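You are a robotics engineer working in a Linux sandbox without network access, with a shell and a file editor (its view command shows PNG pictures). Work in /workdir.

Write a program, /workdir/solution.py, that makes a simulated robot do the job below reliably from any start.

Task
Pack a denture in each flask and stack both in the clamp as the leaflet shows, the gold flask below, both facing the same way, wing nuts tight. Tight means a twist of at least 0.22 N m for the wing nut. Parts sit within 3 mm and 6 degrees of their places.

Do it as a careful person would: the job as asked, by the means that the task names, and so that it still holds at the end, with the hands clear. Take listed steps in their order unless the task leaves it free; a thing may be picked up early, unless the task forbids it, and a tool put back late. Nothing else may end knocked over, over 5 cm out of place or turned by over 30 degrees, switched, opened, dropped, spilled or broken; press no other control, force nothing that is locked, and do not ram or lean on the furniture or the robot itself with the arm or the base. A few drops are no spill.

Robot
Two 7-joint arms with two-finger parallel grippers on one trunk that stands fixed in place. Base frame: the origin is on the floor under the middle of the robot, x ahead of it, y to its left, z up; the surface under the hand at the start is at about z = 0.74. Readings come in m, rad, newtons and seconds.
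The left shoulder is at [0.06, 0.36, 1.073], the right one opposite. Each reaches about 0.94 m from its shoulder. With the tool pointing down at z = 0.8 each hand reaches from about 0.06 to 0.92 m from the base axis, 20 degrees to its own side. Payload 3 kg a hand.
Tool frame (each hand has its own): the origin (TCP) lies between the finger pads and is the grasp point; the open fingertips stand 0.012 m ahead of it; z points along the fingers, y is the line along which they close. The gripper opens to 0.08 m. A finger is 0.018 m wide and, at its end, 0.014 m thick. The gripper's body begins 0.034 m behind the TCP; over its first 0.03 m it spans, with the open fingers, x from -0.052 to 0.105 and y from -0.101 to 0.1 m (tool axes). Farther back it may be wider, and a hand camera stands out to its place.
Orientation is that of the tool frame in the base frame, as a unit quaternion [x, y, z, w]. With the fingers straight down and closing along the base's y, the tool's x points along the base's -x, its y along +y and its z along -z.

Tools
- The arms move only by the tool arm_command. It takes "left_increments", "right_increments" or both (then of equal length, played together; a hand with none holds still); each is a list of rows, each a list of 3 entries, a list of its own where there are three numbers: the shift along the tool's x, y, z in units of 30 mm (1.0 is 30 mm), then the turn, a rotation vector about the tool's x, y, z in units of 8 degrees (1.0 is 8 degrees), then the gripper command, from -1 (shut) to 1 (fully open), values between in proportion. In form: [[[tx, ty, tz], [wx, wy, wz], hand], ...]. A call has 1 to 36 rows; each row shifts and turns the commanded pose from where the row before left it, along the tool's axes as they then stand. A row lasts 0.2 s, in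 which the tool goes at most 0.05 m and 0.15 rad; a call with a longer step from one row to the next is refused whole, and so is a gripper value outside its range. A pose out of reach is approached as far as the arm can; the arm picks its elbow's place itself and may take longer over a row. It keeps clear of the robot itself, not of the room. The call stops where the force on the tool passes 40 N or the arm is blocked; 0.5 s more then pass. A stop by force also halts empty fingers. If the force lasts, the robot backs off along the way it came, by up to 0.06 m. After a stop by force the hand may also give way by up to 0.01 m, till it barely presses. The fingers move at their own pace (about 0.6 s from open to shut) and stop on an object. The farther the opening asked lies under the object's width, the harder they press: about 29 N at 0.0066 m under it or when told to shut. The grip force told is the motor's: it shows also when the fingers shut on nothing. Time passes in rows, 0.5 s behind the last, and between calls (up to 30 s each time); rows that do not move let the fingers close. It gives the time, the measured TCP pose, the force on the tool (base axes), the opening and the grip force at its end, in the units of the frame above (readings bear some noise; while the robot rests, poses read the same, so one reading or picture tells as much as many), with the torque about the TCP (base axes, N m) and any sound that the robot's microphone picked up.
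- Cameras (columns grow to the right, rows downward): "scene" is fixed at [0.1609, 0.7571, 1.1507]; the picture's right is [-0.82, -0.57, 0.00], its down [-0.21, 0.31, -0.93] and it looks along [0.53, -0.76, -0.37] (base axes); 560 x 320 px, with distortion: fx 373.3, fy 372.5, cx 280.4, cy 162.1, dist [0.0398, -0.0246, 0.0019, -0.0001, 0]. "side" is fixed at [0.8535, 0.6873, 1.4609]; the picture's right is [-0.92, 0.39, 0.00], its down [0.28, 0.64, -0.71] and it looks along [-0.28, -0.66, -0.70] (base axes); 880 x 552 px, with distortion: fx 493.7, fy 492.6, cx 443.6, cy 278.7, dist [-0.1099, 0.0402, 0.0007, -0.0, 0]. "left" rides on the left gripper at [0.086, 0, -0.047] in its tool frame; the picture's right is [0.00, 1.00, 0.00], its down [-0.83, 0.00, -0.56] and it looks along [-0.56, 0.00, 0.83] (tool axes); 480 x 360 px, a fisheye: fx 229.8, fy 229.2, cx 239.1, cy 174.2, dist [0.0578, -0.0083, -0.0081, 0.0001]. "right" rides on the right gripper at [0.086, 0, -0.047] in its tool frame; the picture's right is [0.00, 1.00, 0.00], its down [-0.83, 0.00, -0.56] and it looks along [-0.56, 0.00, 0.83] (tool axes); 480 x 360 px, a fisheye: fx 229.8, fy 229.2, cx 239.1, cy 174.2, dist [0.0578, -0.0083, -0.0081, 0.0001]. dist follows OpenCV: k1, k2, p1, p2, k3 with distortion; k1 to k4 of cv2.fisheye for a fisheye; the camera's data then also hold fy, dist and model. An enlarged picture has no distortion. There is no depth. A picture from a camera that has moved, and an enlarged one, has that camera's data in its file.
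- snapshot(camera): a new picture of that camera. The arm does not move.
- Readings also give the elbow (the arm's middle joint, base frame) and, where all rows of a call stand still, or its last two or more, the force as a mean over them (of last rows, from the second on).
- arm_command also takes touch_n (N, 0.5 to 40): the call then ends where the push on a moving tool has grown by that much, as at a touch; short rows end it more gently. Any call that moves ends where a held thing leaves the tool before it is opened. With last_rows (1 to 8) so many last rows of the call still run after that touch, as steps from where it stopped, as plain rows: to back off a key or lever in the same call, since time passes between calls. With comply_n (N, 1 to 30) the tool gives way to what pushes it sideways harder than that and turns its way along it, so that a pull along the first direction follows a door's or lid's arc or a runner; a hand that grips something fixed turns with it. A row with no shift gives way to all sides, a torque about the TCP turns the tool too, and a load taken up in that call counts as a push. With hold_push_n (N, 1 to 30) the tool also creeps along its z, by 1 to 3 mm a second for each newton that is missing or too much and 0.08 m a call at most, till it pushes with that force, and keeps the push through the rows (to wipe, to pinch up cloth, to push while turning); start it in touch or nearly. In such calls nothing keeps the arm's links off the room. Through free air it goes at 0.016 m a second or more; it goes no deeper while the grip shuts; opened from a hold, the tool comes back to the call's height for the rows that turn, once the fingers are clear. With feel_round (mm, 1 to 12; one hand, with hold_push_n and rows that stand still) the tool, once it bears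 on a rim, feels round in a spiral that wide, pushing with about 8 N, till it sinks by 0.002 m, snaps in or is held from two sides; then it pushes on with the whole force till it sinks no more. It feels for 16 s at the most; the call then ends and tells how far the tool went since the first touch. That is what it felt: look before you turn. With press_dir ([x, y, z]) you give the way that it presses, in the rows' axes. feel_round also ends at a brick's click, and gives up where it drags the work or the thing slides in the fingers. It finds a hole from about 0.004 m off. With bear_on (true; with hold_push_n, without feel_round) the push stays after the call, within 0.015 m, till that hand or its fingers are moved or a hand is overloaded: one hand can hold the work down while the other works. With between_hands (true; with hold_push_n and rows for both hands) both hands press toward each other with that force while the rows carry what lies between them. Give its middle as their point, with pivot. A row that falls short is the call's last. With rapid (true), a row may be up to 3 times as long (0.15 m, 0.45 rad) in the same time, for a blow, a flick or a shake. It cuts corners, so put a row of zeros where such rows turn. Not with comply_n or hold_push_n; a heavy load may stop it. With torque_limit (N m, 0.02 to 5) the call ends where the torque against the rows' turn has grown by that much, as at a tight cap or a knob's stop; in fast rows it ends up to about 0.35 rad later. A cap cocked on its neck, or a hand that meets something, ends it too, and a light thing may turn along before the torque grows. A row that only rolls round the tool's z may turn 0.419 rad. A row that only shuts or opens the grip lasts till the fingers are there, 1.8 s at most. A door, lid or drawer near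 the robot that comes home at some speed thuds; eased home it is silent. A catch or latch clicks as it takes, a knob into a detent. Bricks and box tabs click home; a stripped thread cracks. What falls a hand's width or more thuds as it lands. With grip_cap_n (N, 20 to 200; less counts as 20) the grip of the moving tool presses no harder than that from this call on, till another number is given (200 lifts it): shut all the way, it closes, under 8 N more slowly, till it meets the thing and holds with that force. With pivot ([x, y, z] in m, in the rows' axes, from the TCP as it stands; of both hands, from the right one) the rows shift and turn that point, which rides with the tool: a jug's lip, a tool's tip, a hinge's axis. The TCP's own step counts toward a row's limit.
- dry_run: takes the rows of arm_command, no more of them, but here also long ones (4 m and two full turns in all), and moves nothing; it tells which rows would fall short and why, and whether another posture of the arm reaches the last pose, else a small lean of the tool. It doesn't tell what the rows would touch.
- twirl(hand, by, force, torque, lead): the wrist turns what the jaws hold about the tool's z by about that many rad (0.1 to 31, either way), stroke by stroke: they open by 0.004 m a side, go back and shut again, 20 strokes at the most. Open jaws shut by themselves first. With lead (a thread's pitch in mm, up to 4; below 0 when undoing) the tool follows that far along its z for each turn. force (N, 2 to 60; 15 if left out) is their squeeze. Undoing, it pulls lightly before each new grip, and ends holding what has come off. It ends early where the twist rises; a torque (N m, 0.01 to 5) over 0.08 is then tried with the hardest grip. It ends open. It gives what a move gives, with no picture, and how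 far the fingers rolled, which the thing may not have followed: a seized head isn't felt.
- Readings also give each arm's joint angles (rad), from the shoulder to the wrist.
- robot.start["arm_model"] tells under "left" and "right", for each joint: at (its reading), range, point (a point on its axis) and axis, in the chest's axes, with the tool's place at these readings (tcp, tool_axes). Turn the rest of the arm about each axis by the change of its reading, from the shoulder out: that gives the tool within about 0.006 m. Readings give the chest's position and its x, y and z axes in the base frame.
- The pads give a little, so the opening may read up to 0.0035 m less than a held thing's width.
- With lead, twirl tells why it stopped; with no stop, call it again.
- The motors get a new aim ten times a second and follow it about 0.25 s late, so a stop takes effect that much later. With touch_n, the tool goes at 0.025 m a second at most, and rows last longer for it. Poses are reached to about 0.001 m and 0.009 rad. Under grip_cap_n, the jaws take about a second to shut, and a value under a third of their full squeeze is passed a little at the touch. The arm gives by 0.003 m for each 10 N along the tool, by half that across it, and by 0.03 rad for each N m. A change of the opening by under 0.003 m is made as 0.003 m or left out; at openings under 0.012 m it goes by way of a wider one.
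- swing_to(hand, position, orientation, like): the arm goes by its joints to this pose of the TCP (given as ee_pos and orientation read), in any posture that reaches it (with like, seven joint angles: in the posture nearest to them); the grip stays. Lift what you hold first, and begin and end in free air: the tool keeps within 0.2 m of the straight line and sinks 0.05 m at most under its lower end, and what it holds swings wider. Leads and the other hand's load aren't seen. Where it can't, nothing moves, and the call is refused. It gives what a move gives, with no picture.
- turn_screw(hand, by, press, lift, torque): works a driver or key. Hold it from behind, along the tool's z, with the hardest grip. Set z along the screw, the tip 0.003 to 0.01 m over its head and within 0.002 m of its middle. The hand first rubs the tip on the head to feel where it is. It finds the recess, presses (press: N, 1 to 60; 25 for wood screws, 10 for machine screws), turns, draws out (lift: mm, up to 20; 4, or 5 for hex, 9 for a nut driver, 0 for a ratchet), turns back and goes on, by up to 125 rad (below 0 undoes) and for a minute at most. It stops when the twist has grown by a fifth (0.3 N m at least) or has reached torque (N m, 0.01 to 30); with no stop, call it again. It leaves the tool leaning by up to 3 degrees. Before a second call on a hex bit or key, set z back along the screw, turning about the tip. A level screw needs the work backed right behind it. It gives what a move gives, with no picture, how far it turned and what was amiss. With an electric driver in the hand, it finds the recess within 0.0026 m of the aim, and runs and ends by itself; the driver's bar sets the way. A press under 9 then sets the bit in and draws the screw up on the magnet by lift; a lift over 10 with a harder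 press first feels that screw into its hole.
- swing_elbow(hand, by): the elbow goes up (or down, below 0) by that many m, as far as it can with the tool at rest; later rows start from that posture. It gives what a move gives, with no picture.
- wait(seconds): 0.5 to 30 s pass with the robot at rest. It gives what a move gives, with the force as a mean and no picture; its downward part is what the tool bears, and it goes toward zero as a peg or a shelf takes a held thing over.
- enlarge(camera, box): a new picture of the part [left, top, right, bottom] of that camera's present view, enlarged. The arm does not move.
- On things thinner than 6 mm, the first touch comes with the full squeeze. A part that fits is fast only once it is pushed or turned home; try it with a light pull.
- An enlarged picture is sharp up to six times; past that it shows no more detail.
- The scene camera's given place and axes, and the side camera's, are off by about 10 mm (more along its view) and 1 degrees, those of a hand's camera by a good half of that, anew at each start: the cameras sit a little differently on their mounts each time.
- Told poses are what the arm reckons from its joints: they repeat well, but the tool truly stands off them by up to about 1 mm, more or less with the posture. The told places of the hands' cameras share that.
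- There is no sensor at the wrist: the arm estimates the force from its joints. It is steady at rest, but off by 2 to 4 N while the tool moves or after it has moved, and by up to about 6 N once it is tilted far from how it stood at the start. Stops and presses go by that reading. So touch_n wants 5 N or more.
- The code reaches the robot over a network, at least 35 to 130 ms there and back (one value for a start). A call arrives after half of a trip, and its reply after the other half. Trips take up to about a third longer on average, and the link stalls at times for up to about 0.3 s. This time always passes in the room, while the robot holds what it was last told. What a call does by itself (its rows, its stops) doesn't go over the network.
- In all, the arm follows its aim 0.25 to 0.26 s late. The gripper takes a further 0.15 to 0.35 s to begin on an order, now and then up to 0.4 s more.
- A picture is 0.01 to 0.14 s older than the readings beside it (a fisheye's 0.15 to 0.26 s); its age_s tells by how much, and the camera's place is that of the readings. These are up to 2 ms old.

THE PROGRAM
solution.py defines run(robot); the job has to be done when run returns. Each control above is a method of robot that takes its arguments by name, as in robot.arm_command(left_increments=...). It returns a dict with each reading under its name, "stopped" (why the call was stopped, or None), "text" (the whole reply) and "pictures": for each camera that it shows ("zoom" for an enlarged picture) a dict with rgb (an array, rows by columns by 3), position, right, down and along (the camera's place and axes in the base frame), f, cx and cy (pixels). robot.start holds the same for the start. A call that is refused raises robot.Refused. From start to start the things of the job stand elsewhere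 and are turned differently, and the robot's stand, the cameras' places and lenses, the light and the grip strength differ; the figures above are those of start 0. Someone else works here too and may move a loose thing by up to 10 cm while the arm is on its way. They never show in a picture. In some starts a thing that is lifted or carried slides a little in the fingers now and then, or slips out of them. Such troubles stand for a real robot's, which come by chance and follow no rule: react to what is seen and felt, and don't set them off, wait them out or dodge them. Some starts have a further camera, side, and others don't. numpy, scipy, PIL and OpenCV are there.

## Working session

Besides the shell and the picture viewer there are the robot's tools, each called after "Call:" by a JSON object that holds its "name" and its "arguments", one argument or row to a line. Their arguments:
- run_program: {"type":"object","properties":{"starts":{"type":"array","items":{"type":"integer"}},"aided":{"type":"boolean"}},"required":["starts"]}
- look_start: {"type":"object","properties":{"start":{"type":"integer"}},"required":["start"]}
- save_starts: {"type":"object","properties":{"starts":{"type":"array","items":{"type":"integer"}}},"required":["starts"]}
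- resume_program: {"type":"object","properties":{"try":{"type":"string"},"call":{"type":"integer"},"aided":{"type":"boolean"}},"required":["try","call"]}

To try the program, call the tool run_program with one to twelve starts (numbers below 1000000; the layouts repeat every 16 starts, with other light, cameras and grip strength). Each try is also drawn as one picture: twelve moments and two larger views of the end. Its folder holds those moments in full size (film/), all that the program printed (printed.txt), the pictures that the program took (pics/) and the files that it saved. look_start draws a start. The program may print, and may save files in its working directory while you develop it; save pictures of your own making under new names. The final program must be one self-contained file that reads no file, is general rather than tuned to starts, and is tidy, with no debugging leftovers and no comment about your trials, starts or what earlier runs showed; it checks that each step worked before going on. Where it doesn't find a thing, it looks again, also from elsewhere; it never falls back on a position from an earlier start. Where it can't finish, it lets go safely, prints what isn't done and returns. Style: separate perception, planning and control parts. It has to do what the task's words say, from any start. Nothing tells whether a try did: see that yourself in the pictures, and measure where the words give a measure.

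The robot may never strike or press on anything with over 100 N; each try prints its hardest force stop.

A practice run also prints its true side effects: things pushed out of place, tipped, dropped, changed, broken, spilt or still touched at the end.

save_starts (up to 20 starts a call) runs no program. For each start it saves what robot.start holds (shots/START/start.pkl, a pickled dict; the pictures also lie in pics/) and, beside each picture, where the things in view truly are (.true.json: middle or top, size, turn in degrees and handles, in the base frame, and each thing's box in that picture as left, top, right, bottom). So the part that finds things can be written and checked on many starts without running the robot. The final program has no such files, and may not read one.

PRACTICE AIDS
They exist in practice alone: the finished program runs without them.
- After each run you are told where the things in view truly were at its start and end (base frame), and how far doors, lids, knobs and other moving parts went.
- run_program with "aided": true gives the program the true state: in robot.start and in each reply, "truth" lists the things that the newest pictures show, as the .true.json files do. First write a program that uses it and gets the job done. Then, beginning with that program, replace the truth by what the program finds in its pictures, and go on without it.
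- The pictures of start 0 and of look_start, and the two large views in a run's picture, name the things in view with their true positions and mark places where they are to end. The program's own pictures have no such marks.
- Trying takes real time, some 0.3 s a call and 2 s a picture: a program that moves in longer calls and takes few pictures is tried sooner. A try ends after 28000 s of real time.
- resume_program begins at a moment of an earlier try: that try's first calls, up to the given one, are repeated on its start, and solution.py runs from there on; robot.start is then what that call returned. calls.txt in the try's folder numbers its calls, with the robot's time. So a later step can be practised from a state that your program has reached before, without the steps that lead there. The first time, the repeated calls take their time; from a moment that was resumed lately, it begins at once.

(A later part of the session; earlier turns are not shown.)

```bash
cd /workdir && cat src/10_mesh.py src/15_shapes.py src/20_vision.py
```

```text
# =============================================================================
# Shapes
# =============================================================================

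def mirrored(half):
    """An anticlockwise outline from its half with positive x, listed by growing y."""
    half = np.array(half, float)
    return np.vstack([half, half[::-1] * [-1, 1]])


def clipped_box(length, width, corner):
    x, y = length / 2, width / 2
    return mirrored([(x - corner, -y), (x, corner - y), (x, y - corner), (x - corner, y)])


def circle(radius, x=0.0, y=0.0, count=24):
    angles = np.arange(count) * 2 * np.pi / count
    radius *= 1 + (np.pi / count) ** 2 / 3
    return np.stack([x + radius * np.cos(angles), y + radius * np.sin(angles)], 1)


def inset(outline, amount):
    """An outline with each side moved inward by the amount."""
    after = unit(np.roll(outline, -1, 0) - outline) @ [[0, 1], [-1, 0]]
    before = np.roll(after, 1, 0)
    return outline + amount * (after + before) / (1 + (after * before).sum(1, keepdims=True))


def skin(rings, caps=(True, True)):
    """The faces that join rings of corners, each ring to the next."""
    faces = [np.array([low[i - 1], low[i], high[i], high[i - 1]])
             for low, high in zip(rings, rings[1:]) for i in range(len(low))]
    return faces + [rings[0][::-1]] * caps[0] + [rings[-1]] * caps[1]


def loft(outline, profile, caps=(True, True)):
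    """The faces swept by an outline along a profile of (inset, height) pairs."""
    return skin([np.c_[inset(outline, amount), np.full(len(outline), z)] for amount, z in profile], caps)


class Mesh:
    """A faceted body: triangles that hide things, and edges that show in pictures. Screens only hide."""

    def __init__(self, faces, screens=()):
        faces = [np.asarray(face) * MM for face in faces]
        self.triangles = np.array([face[[0, i, i + 1]] for face in faces for i in range(1, len(face) - 1)]
                                  + list(screens))
        edges = {}
        for face in faces:
            following = np.roll(face, -1, 0)
            normal = unit(np.cross(face, following).sum(0))
            for ends in zip(face, following):
                key = frozenset(tuple(np.round(end, 7)) for end in ends)
                edges.setdefault(key, [ends]).append(normal)
        self.ends = np.array([edge[0] for edge in edges.values()])
        self.normals = np.array([(edge[1], edge[-1]) for edge in edges.values()])
        self.bend = np.array([np.arccos(np.clip(edge[1] @ edge[2], -1, 1)) if len(edge) > 2 else np.pi / 2
                              for edge in edges.values()])
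        corners = self.ends.reshape(-1, 3)
        self.corners = np.unique(np.round(corners, 5), axis=0)
        self.middle = (corners.min(0) + corners.max(0)) / 2
        self.radius = np.linalg.norm(corners - self.middle, axis=1).max()

    @cached_property
    def surface(self):
        """Points that cover the body, about 3 mm apart."""
        points = []
        for triangle in self.triangles:
            count = int(np.ptp(triangle, axis=0).max() / (2.5 * MM)) + 1
            shares = np.array([(i, j, count - i - j) for i in range(count + 1) for j in range(count + 1 - i)])
            points.append(shares @ triangle / count)
        points = np.vstack([self.corners] + points)
        return points[np.unique(np.round(points / (3 * MM)), axis=0, return_index=True)[1]]

    def edge_points(self, eye, spacing):
        """Points on the edges that face the eye: place, direction, and whether on a contour."""
        facing = np.einsum("ekj,ej->ek", self.normals, eye - self.ends.mean(1)) > 0
        contour = facing[:, 0] != facing[:, 1]
        shown = contour | (facing.any(1) & (self.bend > 25 * DEG))
        starts, spans = self.ends[shown, 0], self.ends[shown, 1] - self.ends[shown, 0]
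        lengths = np.linalg.norm(spans, axis=1)
        reach = np.cumsum(lengths)
        along = np.arange(spacing / 2, reach[-1], spacing)
        edge = np.searchsorted(reach, along)
        share = 1 - (reach[edge] - along) / lengths[edge]
        return starts[edge] + spans[edge] * share[:, None], unit(spans)[edge], contour[shown][edge]


def finger_faces(gap):
    """Both fingers in the tool frame."""
    def section(half_width, inner, outer, z):
        return np.array([(half_width, inner, z), (half_width, outer, z), (-half_width, outer, z),
                         (-half_width, inner, z)]) + (0, gap / MM / 2, 0)
    pad = [section(8.94, 0.5, 9.42, -6.3), section(8.94, 0.5, 9.42, 9.3)]
    plate = [section(8.94, 9.44, 14.35, -6.3), section(8.94, 9.44, 14.25, 9.3)]
    shank = [section(10.3, 17.6, 25.35, -37), section(10.3, 17.6, 25.35, -23), section(8.94, 8.1, 15.6, -6.31)]
    root = [section(10.3, 11.6, 17.58, -37), section(10.3, 11.6, 17.58, -24.4), section(10.3, 13.1, 15.7, -23)]
    faces = skin(pad) + skin(plate) + skin(shank) + skin(root)
    return faces + [face * (-1, -1, 1) for face in faces]


FLASK_OUTLINE = mirrored([(11, -42), (29, -35), (41, -21), (46, -4), (46, 32), (36, 42)])
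RIDGE_OUTLINE = mirrored([(8, -22), (19, -13), (25, 0), (26, 19), (21, 24)])
GUM_OUTLINE = inset(RIDGE_OUTLINE, -2.8)
POST_X = 62.0
POST_HEIGHT = 205.5


def boss_faces(foot, top):
    return loft(clipped_box(32.8, 14.8, 3), [(0, foot), (0, top - 1.4), (1.4, top)], (False, True))


def ring_faces(profile):
    """A closed profile of (radius, height) pairs, turned about the z axis."""
    return skin([np.c_[circle(radius), np.full(24, z)] for radius, z in profile + profile[:1]], (False, False))


def clamp_faces():
    faces = loft(clipped_box(164, 103.6, 14), [(0, 0), (0, 13), (1, 14)]) + boss_faces(14, 21.6)
    for x in (-POST_X, POST_X):
        profile = [(-4, 14), (-4, 18.4), (0, 18.4), (0, POST_HEIGHT - 1), (1, POST_HEIGHT)]
        faces += loft(circle(3.95, x, 0, 16), profile, (False, True))
    return faces


def board_faces():
    faces = loft(clipped_box(164, 76, 4), [(0, 0), (0, 9.8)])
    for (x, y), side in itertools.product([(42, -20), (22, 20), (66, 20)], (-1, 1)):
        faces += loft(circle(3.1, side * x, y, 16), [(0, 9.8), (0, 17.3)], (False, True))
    return faces


def bottom_faces():
    wall = [(0, 0), (0, 26.4), (0.6, 27), (3, 27), (3, 32.2), (4, 33.2), (5.3, 33.2), (6.2, 32.3), (8.2, 13)]
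    return (loft(FLASK_OUTLINE, wall, (False, False))
            + loft(circle(20.4), [(-1, 13), (0, 12), (0, 8.7)], (False, False))
            + loft(clipped_box(34, 16, 3.3), [(0, 8.7), (0, 0)], (False, False)))


def bar_faces():
    faces = loft(clipped_box(159.7, 39.7, 9), [(0, 0), (0, 11.6)])
    for x in (-POST_X, POST_X):
        faces += loft(circle(4.8, x), [(0, 11.61), (0, 0)], (False, False))
    return faces


def nut_faces():
    x, z = np.array([(8.3, 2.6), (14.9, 5.3), (18.1, 16.7), (16.8, 19), (11.4, 19.9), (7.1, 12)]).T
    wing = skin([np.c_[x, np.full(6, y), z] for y in (1.85, -1.85)])
    return ring_faces([(4.3, 0), (9, 0), (7.4, 12), (4.3, 12)]) + wing + [face * (-1, -1, 1) for face in wing]


@dataclass(eq=False)
class Kind:
    """A sort of part. Its frame stands on its foot, with y toward a flask's flat side."""
    name: str
    faces: list
    level: float            # height of the face that shows best from above, mm
    period: float           # turn after which it looks the same; 0 if round
    swatch: tuple           # radius and height at which its colour shows, mm
    colours: tuple          # one entry for each piece of this kind
    screens: tuple = ()     # triangles round parts whose edges aren't drawn

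    @cached_property
    def mesh(self):
        return Mesh(self.faces, self.screens)

    @property
    def height(self):
        return self.mesh.corners[:, 2].max()

    @property
    def small(self):
        return self in (SPRING, WASHER, NUT)

    def yaws(self, step):
        return np.arange(0, self.period - 1e-6, step) if self.period else [0.0]


CLAMP = Kind("clamp", clamp_faces(), 13.5, np.pi, (35, 14), ("silver",))
BOARD = Kind("peg board", board_faces(), 9.8, 2 * np.pi, (15, 10), ("any",))
BOTTOM = Kind("flask bottom", bottom_faces(), 33, 2 * np.pi, (27, 13), ("gold", "silver"))
TOP = Kind("flask top", loft(FLASK_OUTLINE, [(0, 0), (0, 35.5), (0.5, 36), (5.6, 36), (6.6, 35), (6.6, 28)]),
           36, 2 * np.pi, (41, 36), ("gold", "silver"))
LID = Kind("flask lid", loft(FLASK_OUTLINE, [(8, 0), (7, 1), (7, 6.8), (0, 6.8), (0, 10.6), (1, 11.6)])
           + boss_faces(11.6, 19.3), 11, 2 * np.pi, (30, 11.6), ("gold", "silver"))
DISC = Kind("knock-out disc", loft(circle(19.9), [(0.4, 0), (0, 0.4), (0, 4)])
            + loft(circle(6), [(0, 4), (0, 12.3), (1, 13.3)], (False, True)), 4, 0, (15, 4), ("gold", "gold"))
MOULD = Kind("plaster mould", loft(FLASK_OUTLINE, [(9.4, 0), (8.4, 1), (7, 19)])
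             + loft(RIDGE_OUTLINE, [(0, 19), (0.7, 25.9), (1.1, 26.3)], (False, True)),
             19, 2 * np.pi, (12, 26), ("gold", "gold"))
DENTURE = Kind("denture", loft(GUM_OUTLINE, [(0, 0), (0.8, 9.2), (1.2, 9.6)]), 9.4, 2 * np.pi, (8, 10), ("red", "red"),
               Mesh(loft(GUM_OUTLINE, [(4, 9.7), (6, 16)])).triangles)
BAR = Kind("pressure bar", bar_faces(), 11.6, np.pi, (12, 12), ("blue",))
SPRING = Kind("spring", ring_faces([(5.2, 0), (8.95, 0), (8.95, 22), (5.2, 22)]), 22, 0, (7, 15), ("red", "red"))
WASHER = Kind("washer", ring_faces([(5.1, 0), (11.3, 0), (11.95, 0.65), (11.95, 6.35), (11.3, 7), (5.1, 7)]),
              7, 0, (8.5, 7), ("silver", "silver"))
NUT = Kind("wing nut", nut_faces(), 12, np.pi, (6, 9), ("gold", "gold"))
POST = Kind("post", loft(circle(3.95), [(0, -45), (0, -1), (1, 0)], (False, True)), 0, 0, (2, 0), ("silver", "silver"))
KINDS = (CLAMP, BOARD, BOTTOM, TOP, LID, MOULD, DENTURE, BAR, DISC, SPRING, NUT, WASHER)


# =============================================================================
# Perception
# =============================================================================

EDGE_BINS = 12


def direction_bins(normals):
    return np.round(np.arctan2(normals[..., 1], normals[..., 0]) / np.pi * EDGE_BINS).astype(int) % EDGE_BINS


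def nearness_maps(places, normals, size, reach):
    """For each edge direction, a map that falls from 1 on such an edge to 0 at the reach."""
    columns, rows = np.round(places).astype(int).T
    inside = (columns >= 0) & (columns < size[1]) & (rows >= 0) & (rows < size[0])
    angles = np.arctan2(normals[:, 1], normals[:, 0])
    maps = np.empty((EDGE_BINS, *size), np.float32)
    for index in range(EDGE_BINS):
        alike = inside & (abs(wrap(angles - index * np.pi / EDGE_BINS, np.pi)) < np.pi / EDGE_BINS)
        blank = np.ones(size, np.uint8)
        blank[rows[alike], columns[alike]] = 0
        maps[index] = 1 - np.minimum(cv2.distanceTransform(blank, cv2.DIST_L2, 3) / reach, 1) ** 2
    return maps


def edge_keys(places, normals, scale):
    """Edge points as vectors whose distance weighs both place and direction."""
    x, y = normals.T
    return np.c_[places, scale * (x * x - y * y), scale * 2 * x * y]


def hidden(points, triangles):
    """Which points, seen from the origin, lie behind one of the triangles."""
    a, b, c = triangles.transpose(1, 0, 2)
    sides = np.stack([np.cross(b, c), np.cross(c, a), np.cross(a, b)])
    volumes = (sides[0] * a).sum(1)
    solid = abs(volumes) > 1e-12
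    shares = (sides[:, solid] / volumes[solid, None]).astype(np.float32) @ points.T.astype(np.float32)
    behind = shares.sum(0) > 1 + 0.3 * MM / np.linalg.norm(points, axis=1)
    return ((shares.min(0) > 0) & behind).any(0)


class Picture:
    """A pinhole picture, its camera's pose, and the triangles known to block its view."""

    def __init__(self, rgb, focal, centre, pose, blockers=None):
        self.rgb, self.focal, self.centre, self.pose = rgb, focal, np.array(centre), pose
        self.blockers = np.zeros((0, 3, 3)) if blockers is None else blockers
        self.size = rgb.shape[:2]

    @property
    def eye(self):
        return self.pose[:3, 3]

    def variant(self, blockers=(), frame=np.eye(4)):
        """The same picture with more blockers, told in another frame."""
        other = Picture(self.rgb, self.focal, self.centre, inverse(frame) @ self.pose,
                        apply(inverse(frame), np.concatenate([self.blockers, *blockers])))
        other.edges = self.edges
        return other

    def project(self, points):
        local = apply(inverse(self.pose), points)
        return self.focal * local[..., :2] / np.maximum(local[..., 2:], 1e-3) + self.centre

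    def project_edges(self, points, directions):
        pixels = self.project(points)
        return pixels, unit(self.project(points + 0.1 * MM * directions) - pixels) @ [[0, 1], [-1, 0]]

    def rays(self, pixels):
        return np.c_[(pixels - self.centre) / self.focal, np.ones(len(pixels))] @ self.pose[:3, :3].T

    def on_level(self, pixels, z):
        rays = self.rays(pixels)
        return self.eye + rays * ((z - self.eye[2]) / np.minimum(rays[:, 2:], -1e-3))

    def contains(self, pixels, border=3):
        return ((pixels > border) & (pixels < np.array(self.size[::-1]) - 1 - border)).all(-1)

    def scale_at(self, point):
        """Pixels per metre at a point."""
        return self.focal / max(apply(inverse(self.pose), point)[2], 0.01)

    @cached_property
    def edges(self):
        """Sub-pixel edge points: places, normals and weights."""
        image = cv2.GaussianBlur(np.sqrt(self.rgb.astype(np.float32) + 80), (0, 0), 0.9)
        grey = image.mean(2, keepdims=True)
        image = np.dstack([grey, cv2.GaussianBlur(image - grey, (0, 0), 0.8) * 0.7])
        gx, gy = cv2.Scharr(image, -1, 1, 0) / 32, cv2.Scharr(image, -1, 0, 1) / 32
        xx, yy, xy = (gx * gx).sum(2), (gy * gy).sum(2), (gx * gy).sum(2)
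        strength = np.sqrt(np.hypot(xx - yy, 2 * xy))
        floor = max(3.0 * np.quantile(strength, 0.4), 0.025)
        strongest = cv2.dilate(strength, np.ones((9, 9), np.uint8))
        rows, columns = np.nonzero(strength > np.maximum(floor, 0.18 * strongest))
        slant, level = (cv2.GaussianBlur(part, (0, 0), 0.8)[rows, columns] for part in (2 * xy, xx - yy))
        angles = np.arctan2(slant, level) / 2
        normals = np.stack([np.cos(angles), np.sin(angles)], 1).astype(float)
        places = np.stack([columns, rows], 1).astype(float)
        here = strength[rows, columns]
        before, after = (map_coordinates(strength, (places + step * normals).T[::-1], order=1) for step in (-1, 1))
        ridge = (here > before) & (here >= after) & (2 * here - before - after > 0.1 * here) & self.contains(places)
        offset = (after - before)[ridge] / (2 * (2 * here - before - after)[ridge])
        weights = np.clip(here[ridge] / floor - 0.7, 0, 2) / 2 * np.sqrt(here / strongest[rows, columns])[ridge]
        return places[ridge] + offset[:, None] * normals[ridge], normals[ridge], weights

    @cached_property
    def edge_tree(self):
        return cKDTree(edge_keys(*self.edges[:2], 2.5))

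    @cached_property
    def edge_maps(self):
        """Nearness to edges, at half size."""
        return nearness_maps(self.edges[0] / 2, self.edges[1], (self.size[0] // 2, self.size[1] // 2), 2.5)

    def visible(self, points, triangles):
        """Which points lie in the picture and behind neither the triangles nor the blockers."""
        to_camera = inverse(self.pose)
        shown = self.contains(self.project(points))
        if shown.any():
            triangles = np.concatenate([triangles, self.blockers])
            pixels, corners = self.project(points[shown]), self.project(triangles)
            near = ((corners.max(1) >= pixels.min(0)) & (corners.min(1) <= pixels.max(0))).all(1)
            shown[shown] = ~hidden(apply(to_camera, points[shown]), apply(to_camera, triangles[near]))
        return shown

    def visible_edges(self, mesh, pose, spacing=3.0):
        """The edge points of a mesh, in its own frame, that this picture can show."""
        step = min(spacing / self.scale_at(apply(pose, mesh.middle)), mesh.radius / 8)
        points, directions, contour = mesh.edge_points(apply(inverse(pose), self.eye), step)
        shown = self.visible(apply(pose, points), apply(pose, mesh.triangles))
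        return points[shown], directions[shown], contour[shown]


@dataclass
class Fit:
    """A pose and the share of the mesh's visible edges that the pictures confirm there."""
    pose: np.ndarray
    score: float


def edge_equations(picture, outline, pose, reach):
    """Linearised distances from picture edges to the nearest model edges: matrix, gaps, weights."""
    points, directions = apply(pose, outline[0]), outline[1] @ pose[:3, :3].T
    if len(points) < 5:
        return np.zeros((0, 6)), np.zeros(0), np.zeros(0)
    pixels, normals = picture.project_edges(points, directions)
    places, seen_normals, weights = picture.edges
    near = ((places > pixels.min(0) - reach) & (places < pixels.max(0) + reach)).all(1)
    tree = cKDTree(edge_keys(pixels, normals, reach + 2))
    apart, nearest = tree.query(edge_keys(places[near], seen_normals[near], reach + 2),
                                distance_upper_bound=np.hypot(reach, 2.0))
    found = np.isfinite(apart)
    nearest = nearest[found]
    points, pixels, normals = points[nearest], pixels[nearest], normals[nearest]
    gaps = ((places[near][found] - pixels) * normals).sum(1)
    depths = (points - picture.eye) @ picture.pose[:3, 2]
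    slopes = np.c_[normals * picture.focal, -(normals * (pixels - picture.centre)).sum(1)] / depths[:, None]
    slopes = slopes @ picture.pose[:3, :3].T
    matrix = np.c_[slopes, np.cross(points - pose[:3, 3], slopes)]
    return matrix, gaps, weights[near][found] * np.maximum(1 - (gaps / reach) ** 2, 0) ** 2


def edge_score(pictures, outlines, pose):
    confirmed, total = 0.0, 5.0
    for picture, (points, directions, contour) in zip(pictures, outlines):
        if len(points):
            pixels, normals = picture.project_edges(apply(pose, points), directions @ pose[:3, :3].T)
            apart = picture.edge_tree.query(edge_keys(pixels, normals, 2.5), distance_upper_bound=3.0)[0]
            weights = np.where(contour, 1.0, 0.4)
            confirmed += weights @ np.clip((2.6 - apart) / 1.2, 0, 1)
            total += weights.sum()
    return confirmed / total


def refine(views, pose, doubt, prior=None, reaches=(6, 4, 3, 2), pivot=(0, 0, 0)):
    """Settle a body on the edges in (picture, mesh) views.

    Doubt is the prior's spread: three shifts of the body's pivot, and three turns.
    """
    prior = pose if prior is None else prior
    pictures, radius = [picture for picture, _ in views], views[0][1].radius
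    stiffness = np.diag(1 / np.asarray(doubt, float) ** 2)
    outlines, outlined_at = None, None
    for reach in reaches:
        if outlines is None or np.linalg.norm(turn_between(outlined_at, pose)) > 2 * DEG \
                or distance(outlined_at, pose) > 1 * MM:
            outlines, outlined_at = [picture.visible_edges(mesh, pose) for picture, mesh in views], pose
        for _ in range(5):
            lever = np.eye(6)
            lever[:3, 3:] = np.cross(pose[:3, :3] @ pivot, np.eye(3))
            normal = lever.T @ stiffness @ lever
            pull = lever.T @ stiffness @ np.r_[apply(prior, pivot) - apply(pose, pivot), turn_between(pose, prior)]
            for picture, outline in zip(pictures, outlines):
                matrix, gaps, weights = edge_equations(picture, outline, pose, reach)
                normal += 0.1 * (matrix.T * weights) @ matrix
                pull += 0.1 * (matrix.T * weights) @ gaps
            step = np.linalg.solve(normal, pull)
            pose = nudged(pose, step[:3], step[3:])
            if np.linalg.norm(step[:3]) + radius * np.linalg.norm(step[3:]) < 0.02 * MM:
                break
    return Fit(pose, edge_score(pictures, outlines, pose))


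def edge_votes(picture, mesh, pose, moves):
    """How much of a mesh's outline falls on edges after each of the moves, and how much outline there is."""
    points, directions, contour = picture.visible_edges(mesh, pose, spacing=8.0)
    if len(points) < 8:
        return np.zeros(len(moves)), 0.0
    pixels, normals = picture.project_edges(apply(pose, points), directions @ pose[:3, :3].T)
    middle = apply(pose, points.mean(0))
    offsets = np.round((picture.project(middle + moves) - picture.project(middle)) / 2).astype(int)
    reach = min(abs(offsets).max(), 160)
    height, width = picture.edge_maps.shape[1:]
    votes = np.zeros((2 * reach + 1, 2 * reach + 1), np.float32)
    weights = np.where(contour, 1.0, 0.4).astype(np.float32)
    for (left, top), index, weight in zip(np.round(pixels / 2).astype(int) - reach, direction_bins(normals), weights):
        patch = picture.edge_maps[index, max(top, 0):top + len(votes), max(left, 0):left + len(votes)]
        votes[max(-top, 0):height - top, max(-left, 0):width - left] += weight * patch
    columns, rows = np.clip(offsets + reach, 0, 2 * reach).T
    return votes[rows, columns], weights.sum()


def grid_moves(span, step, axes=np.eye(3)):
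    """Moves that fill a box of the given half sides along the axes (rows)."""
    counts = np.round(np.array(span) / step).astype(int)
    return np.mgrid[tuple(slice(-n, n + 1) for n in counts)].reshape(len(counts), -1).T * step @ axes


def slide(views, pose, moves):
    """The move after which a body matches the (picture, mesh) views best."""
    votes, totals = zip(*(edge_votes(picture, mesh, pose, moves) for picture, mesh in views))
    shares = sum(votes) / (sum(totals) + 3) - 2 * np.linalg.norm(moves, axis=1)
    return Fit(nudged(pose, moves[shares.argmax()]), shares.max())


def locate(mesh, pictures, guesses, span, doubt, tries=3, pivot=None):
    """The best fit of a mesh within the span (half sides of a box) of any of the guessed poses.

    With a pivot, the doubt is reckoned from the guess rather than from where the search ends.
    """
    views = [(picture, mesh) for picture in pictures]
    scale = max(picture.scale_at(guesses[0][:3, 3]) for picture in pictures)
    moves = grid_moves(span, max(2.5 / scale, max(span) / 50))
    rough = sorted(((slide(views, guess, moves), guess) for guess in guesses), key=lambda pair: -pair[0].score)
    reaches = (12, 8, 6, 4, 3, 2)[0 if scale * mesh.radius > 150 else 2 if scale * mesh.radius > 40 else 4:]
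    fits = [refine(views, fit.pose, doubt, None, reaches) if pivot is None
            else refine(views, fit.pose, doubt, guess, reaches, pivot) for fit, guess in rough[:tries]]
    return max(fits, key=lambda fit: fit.score)
```

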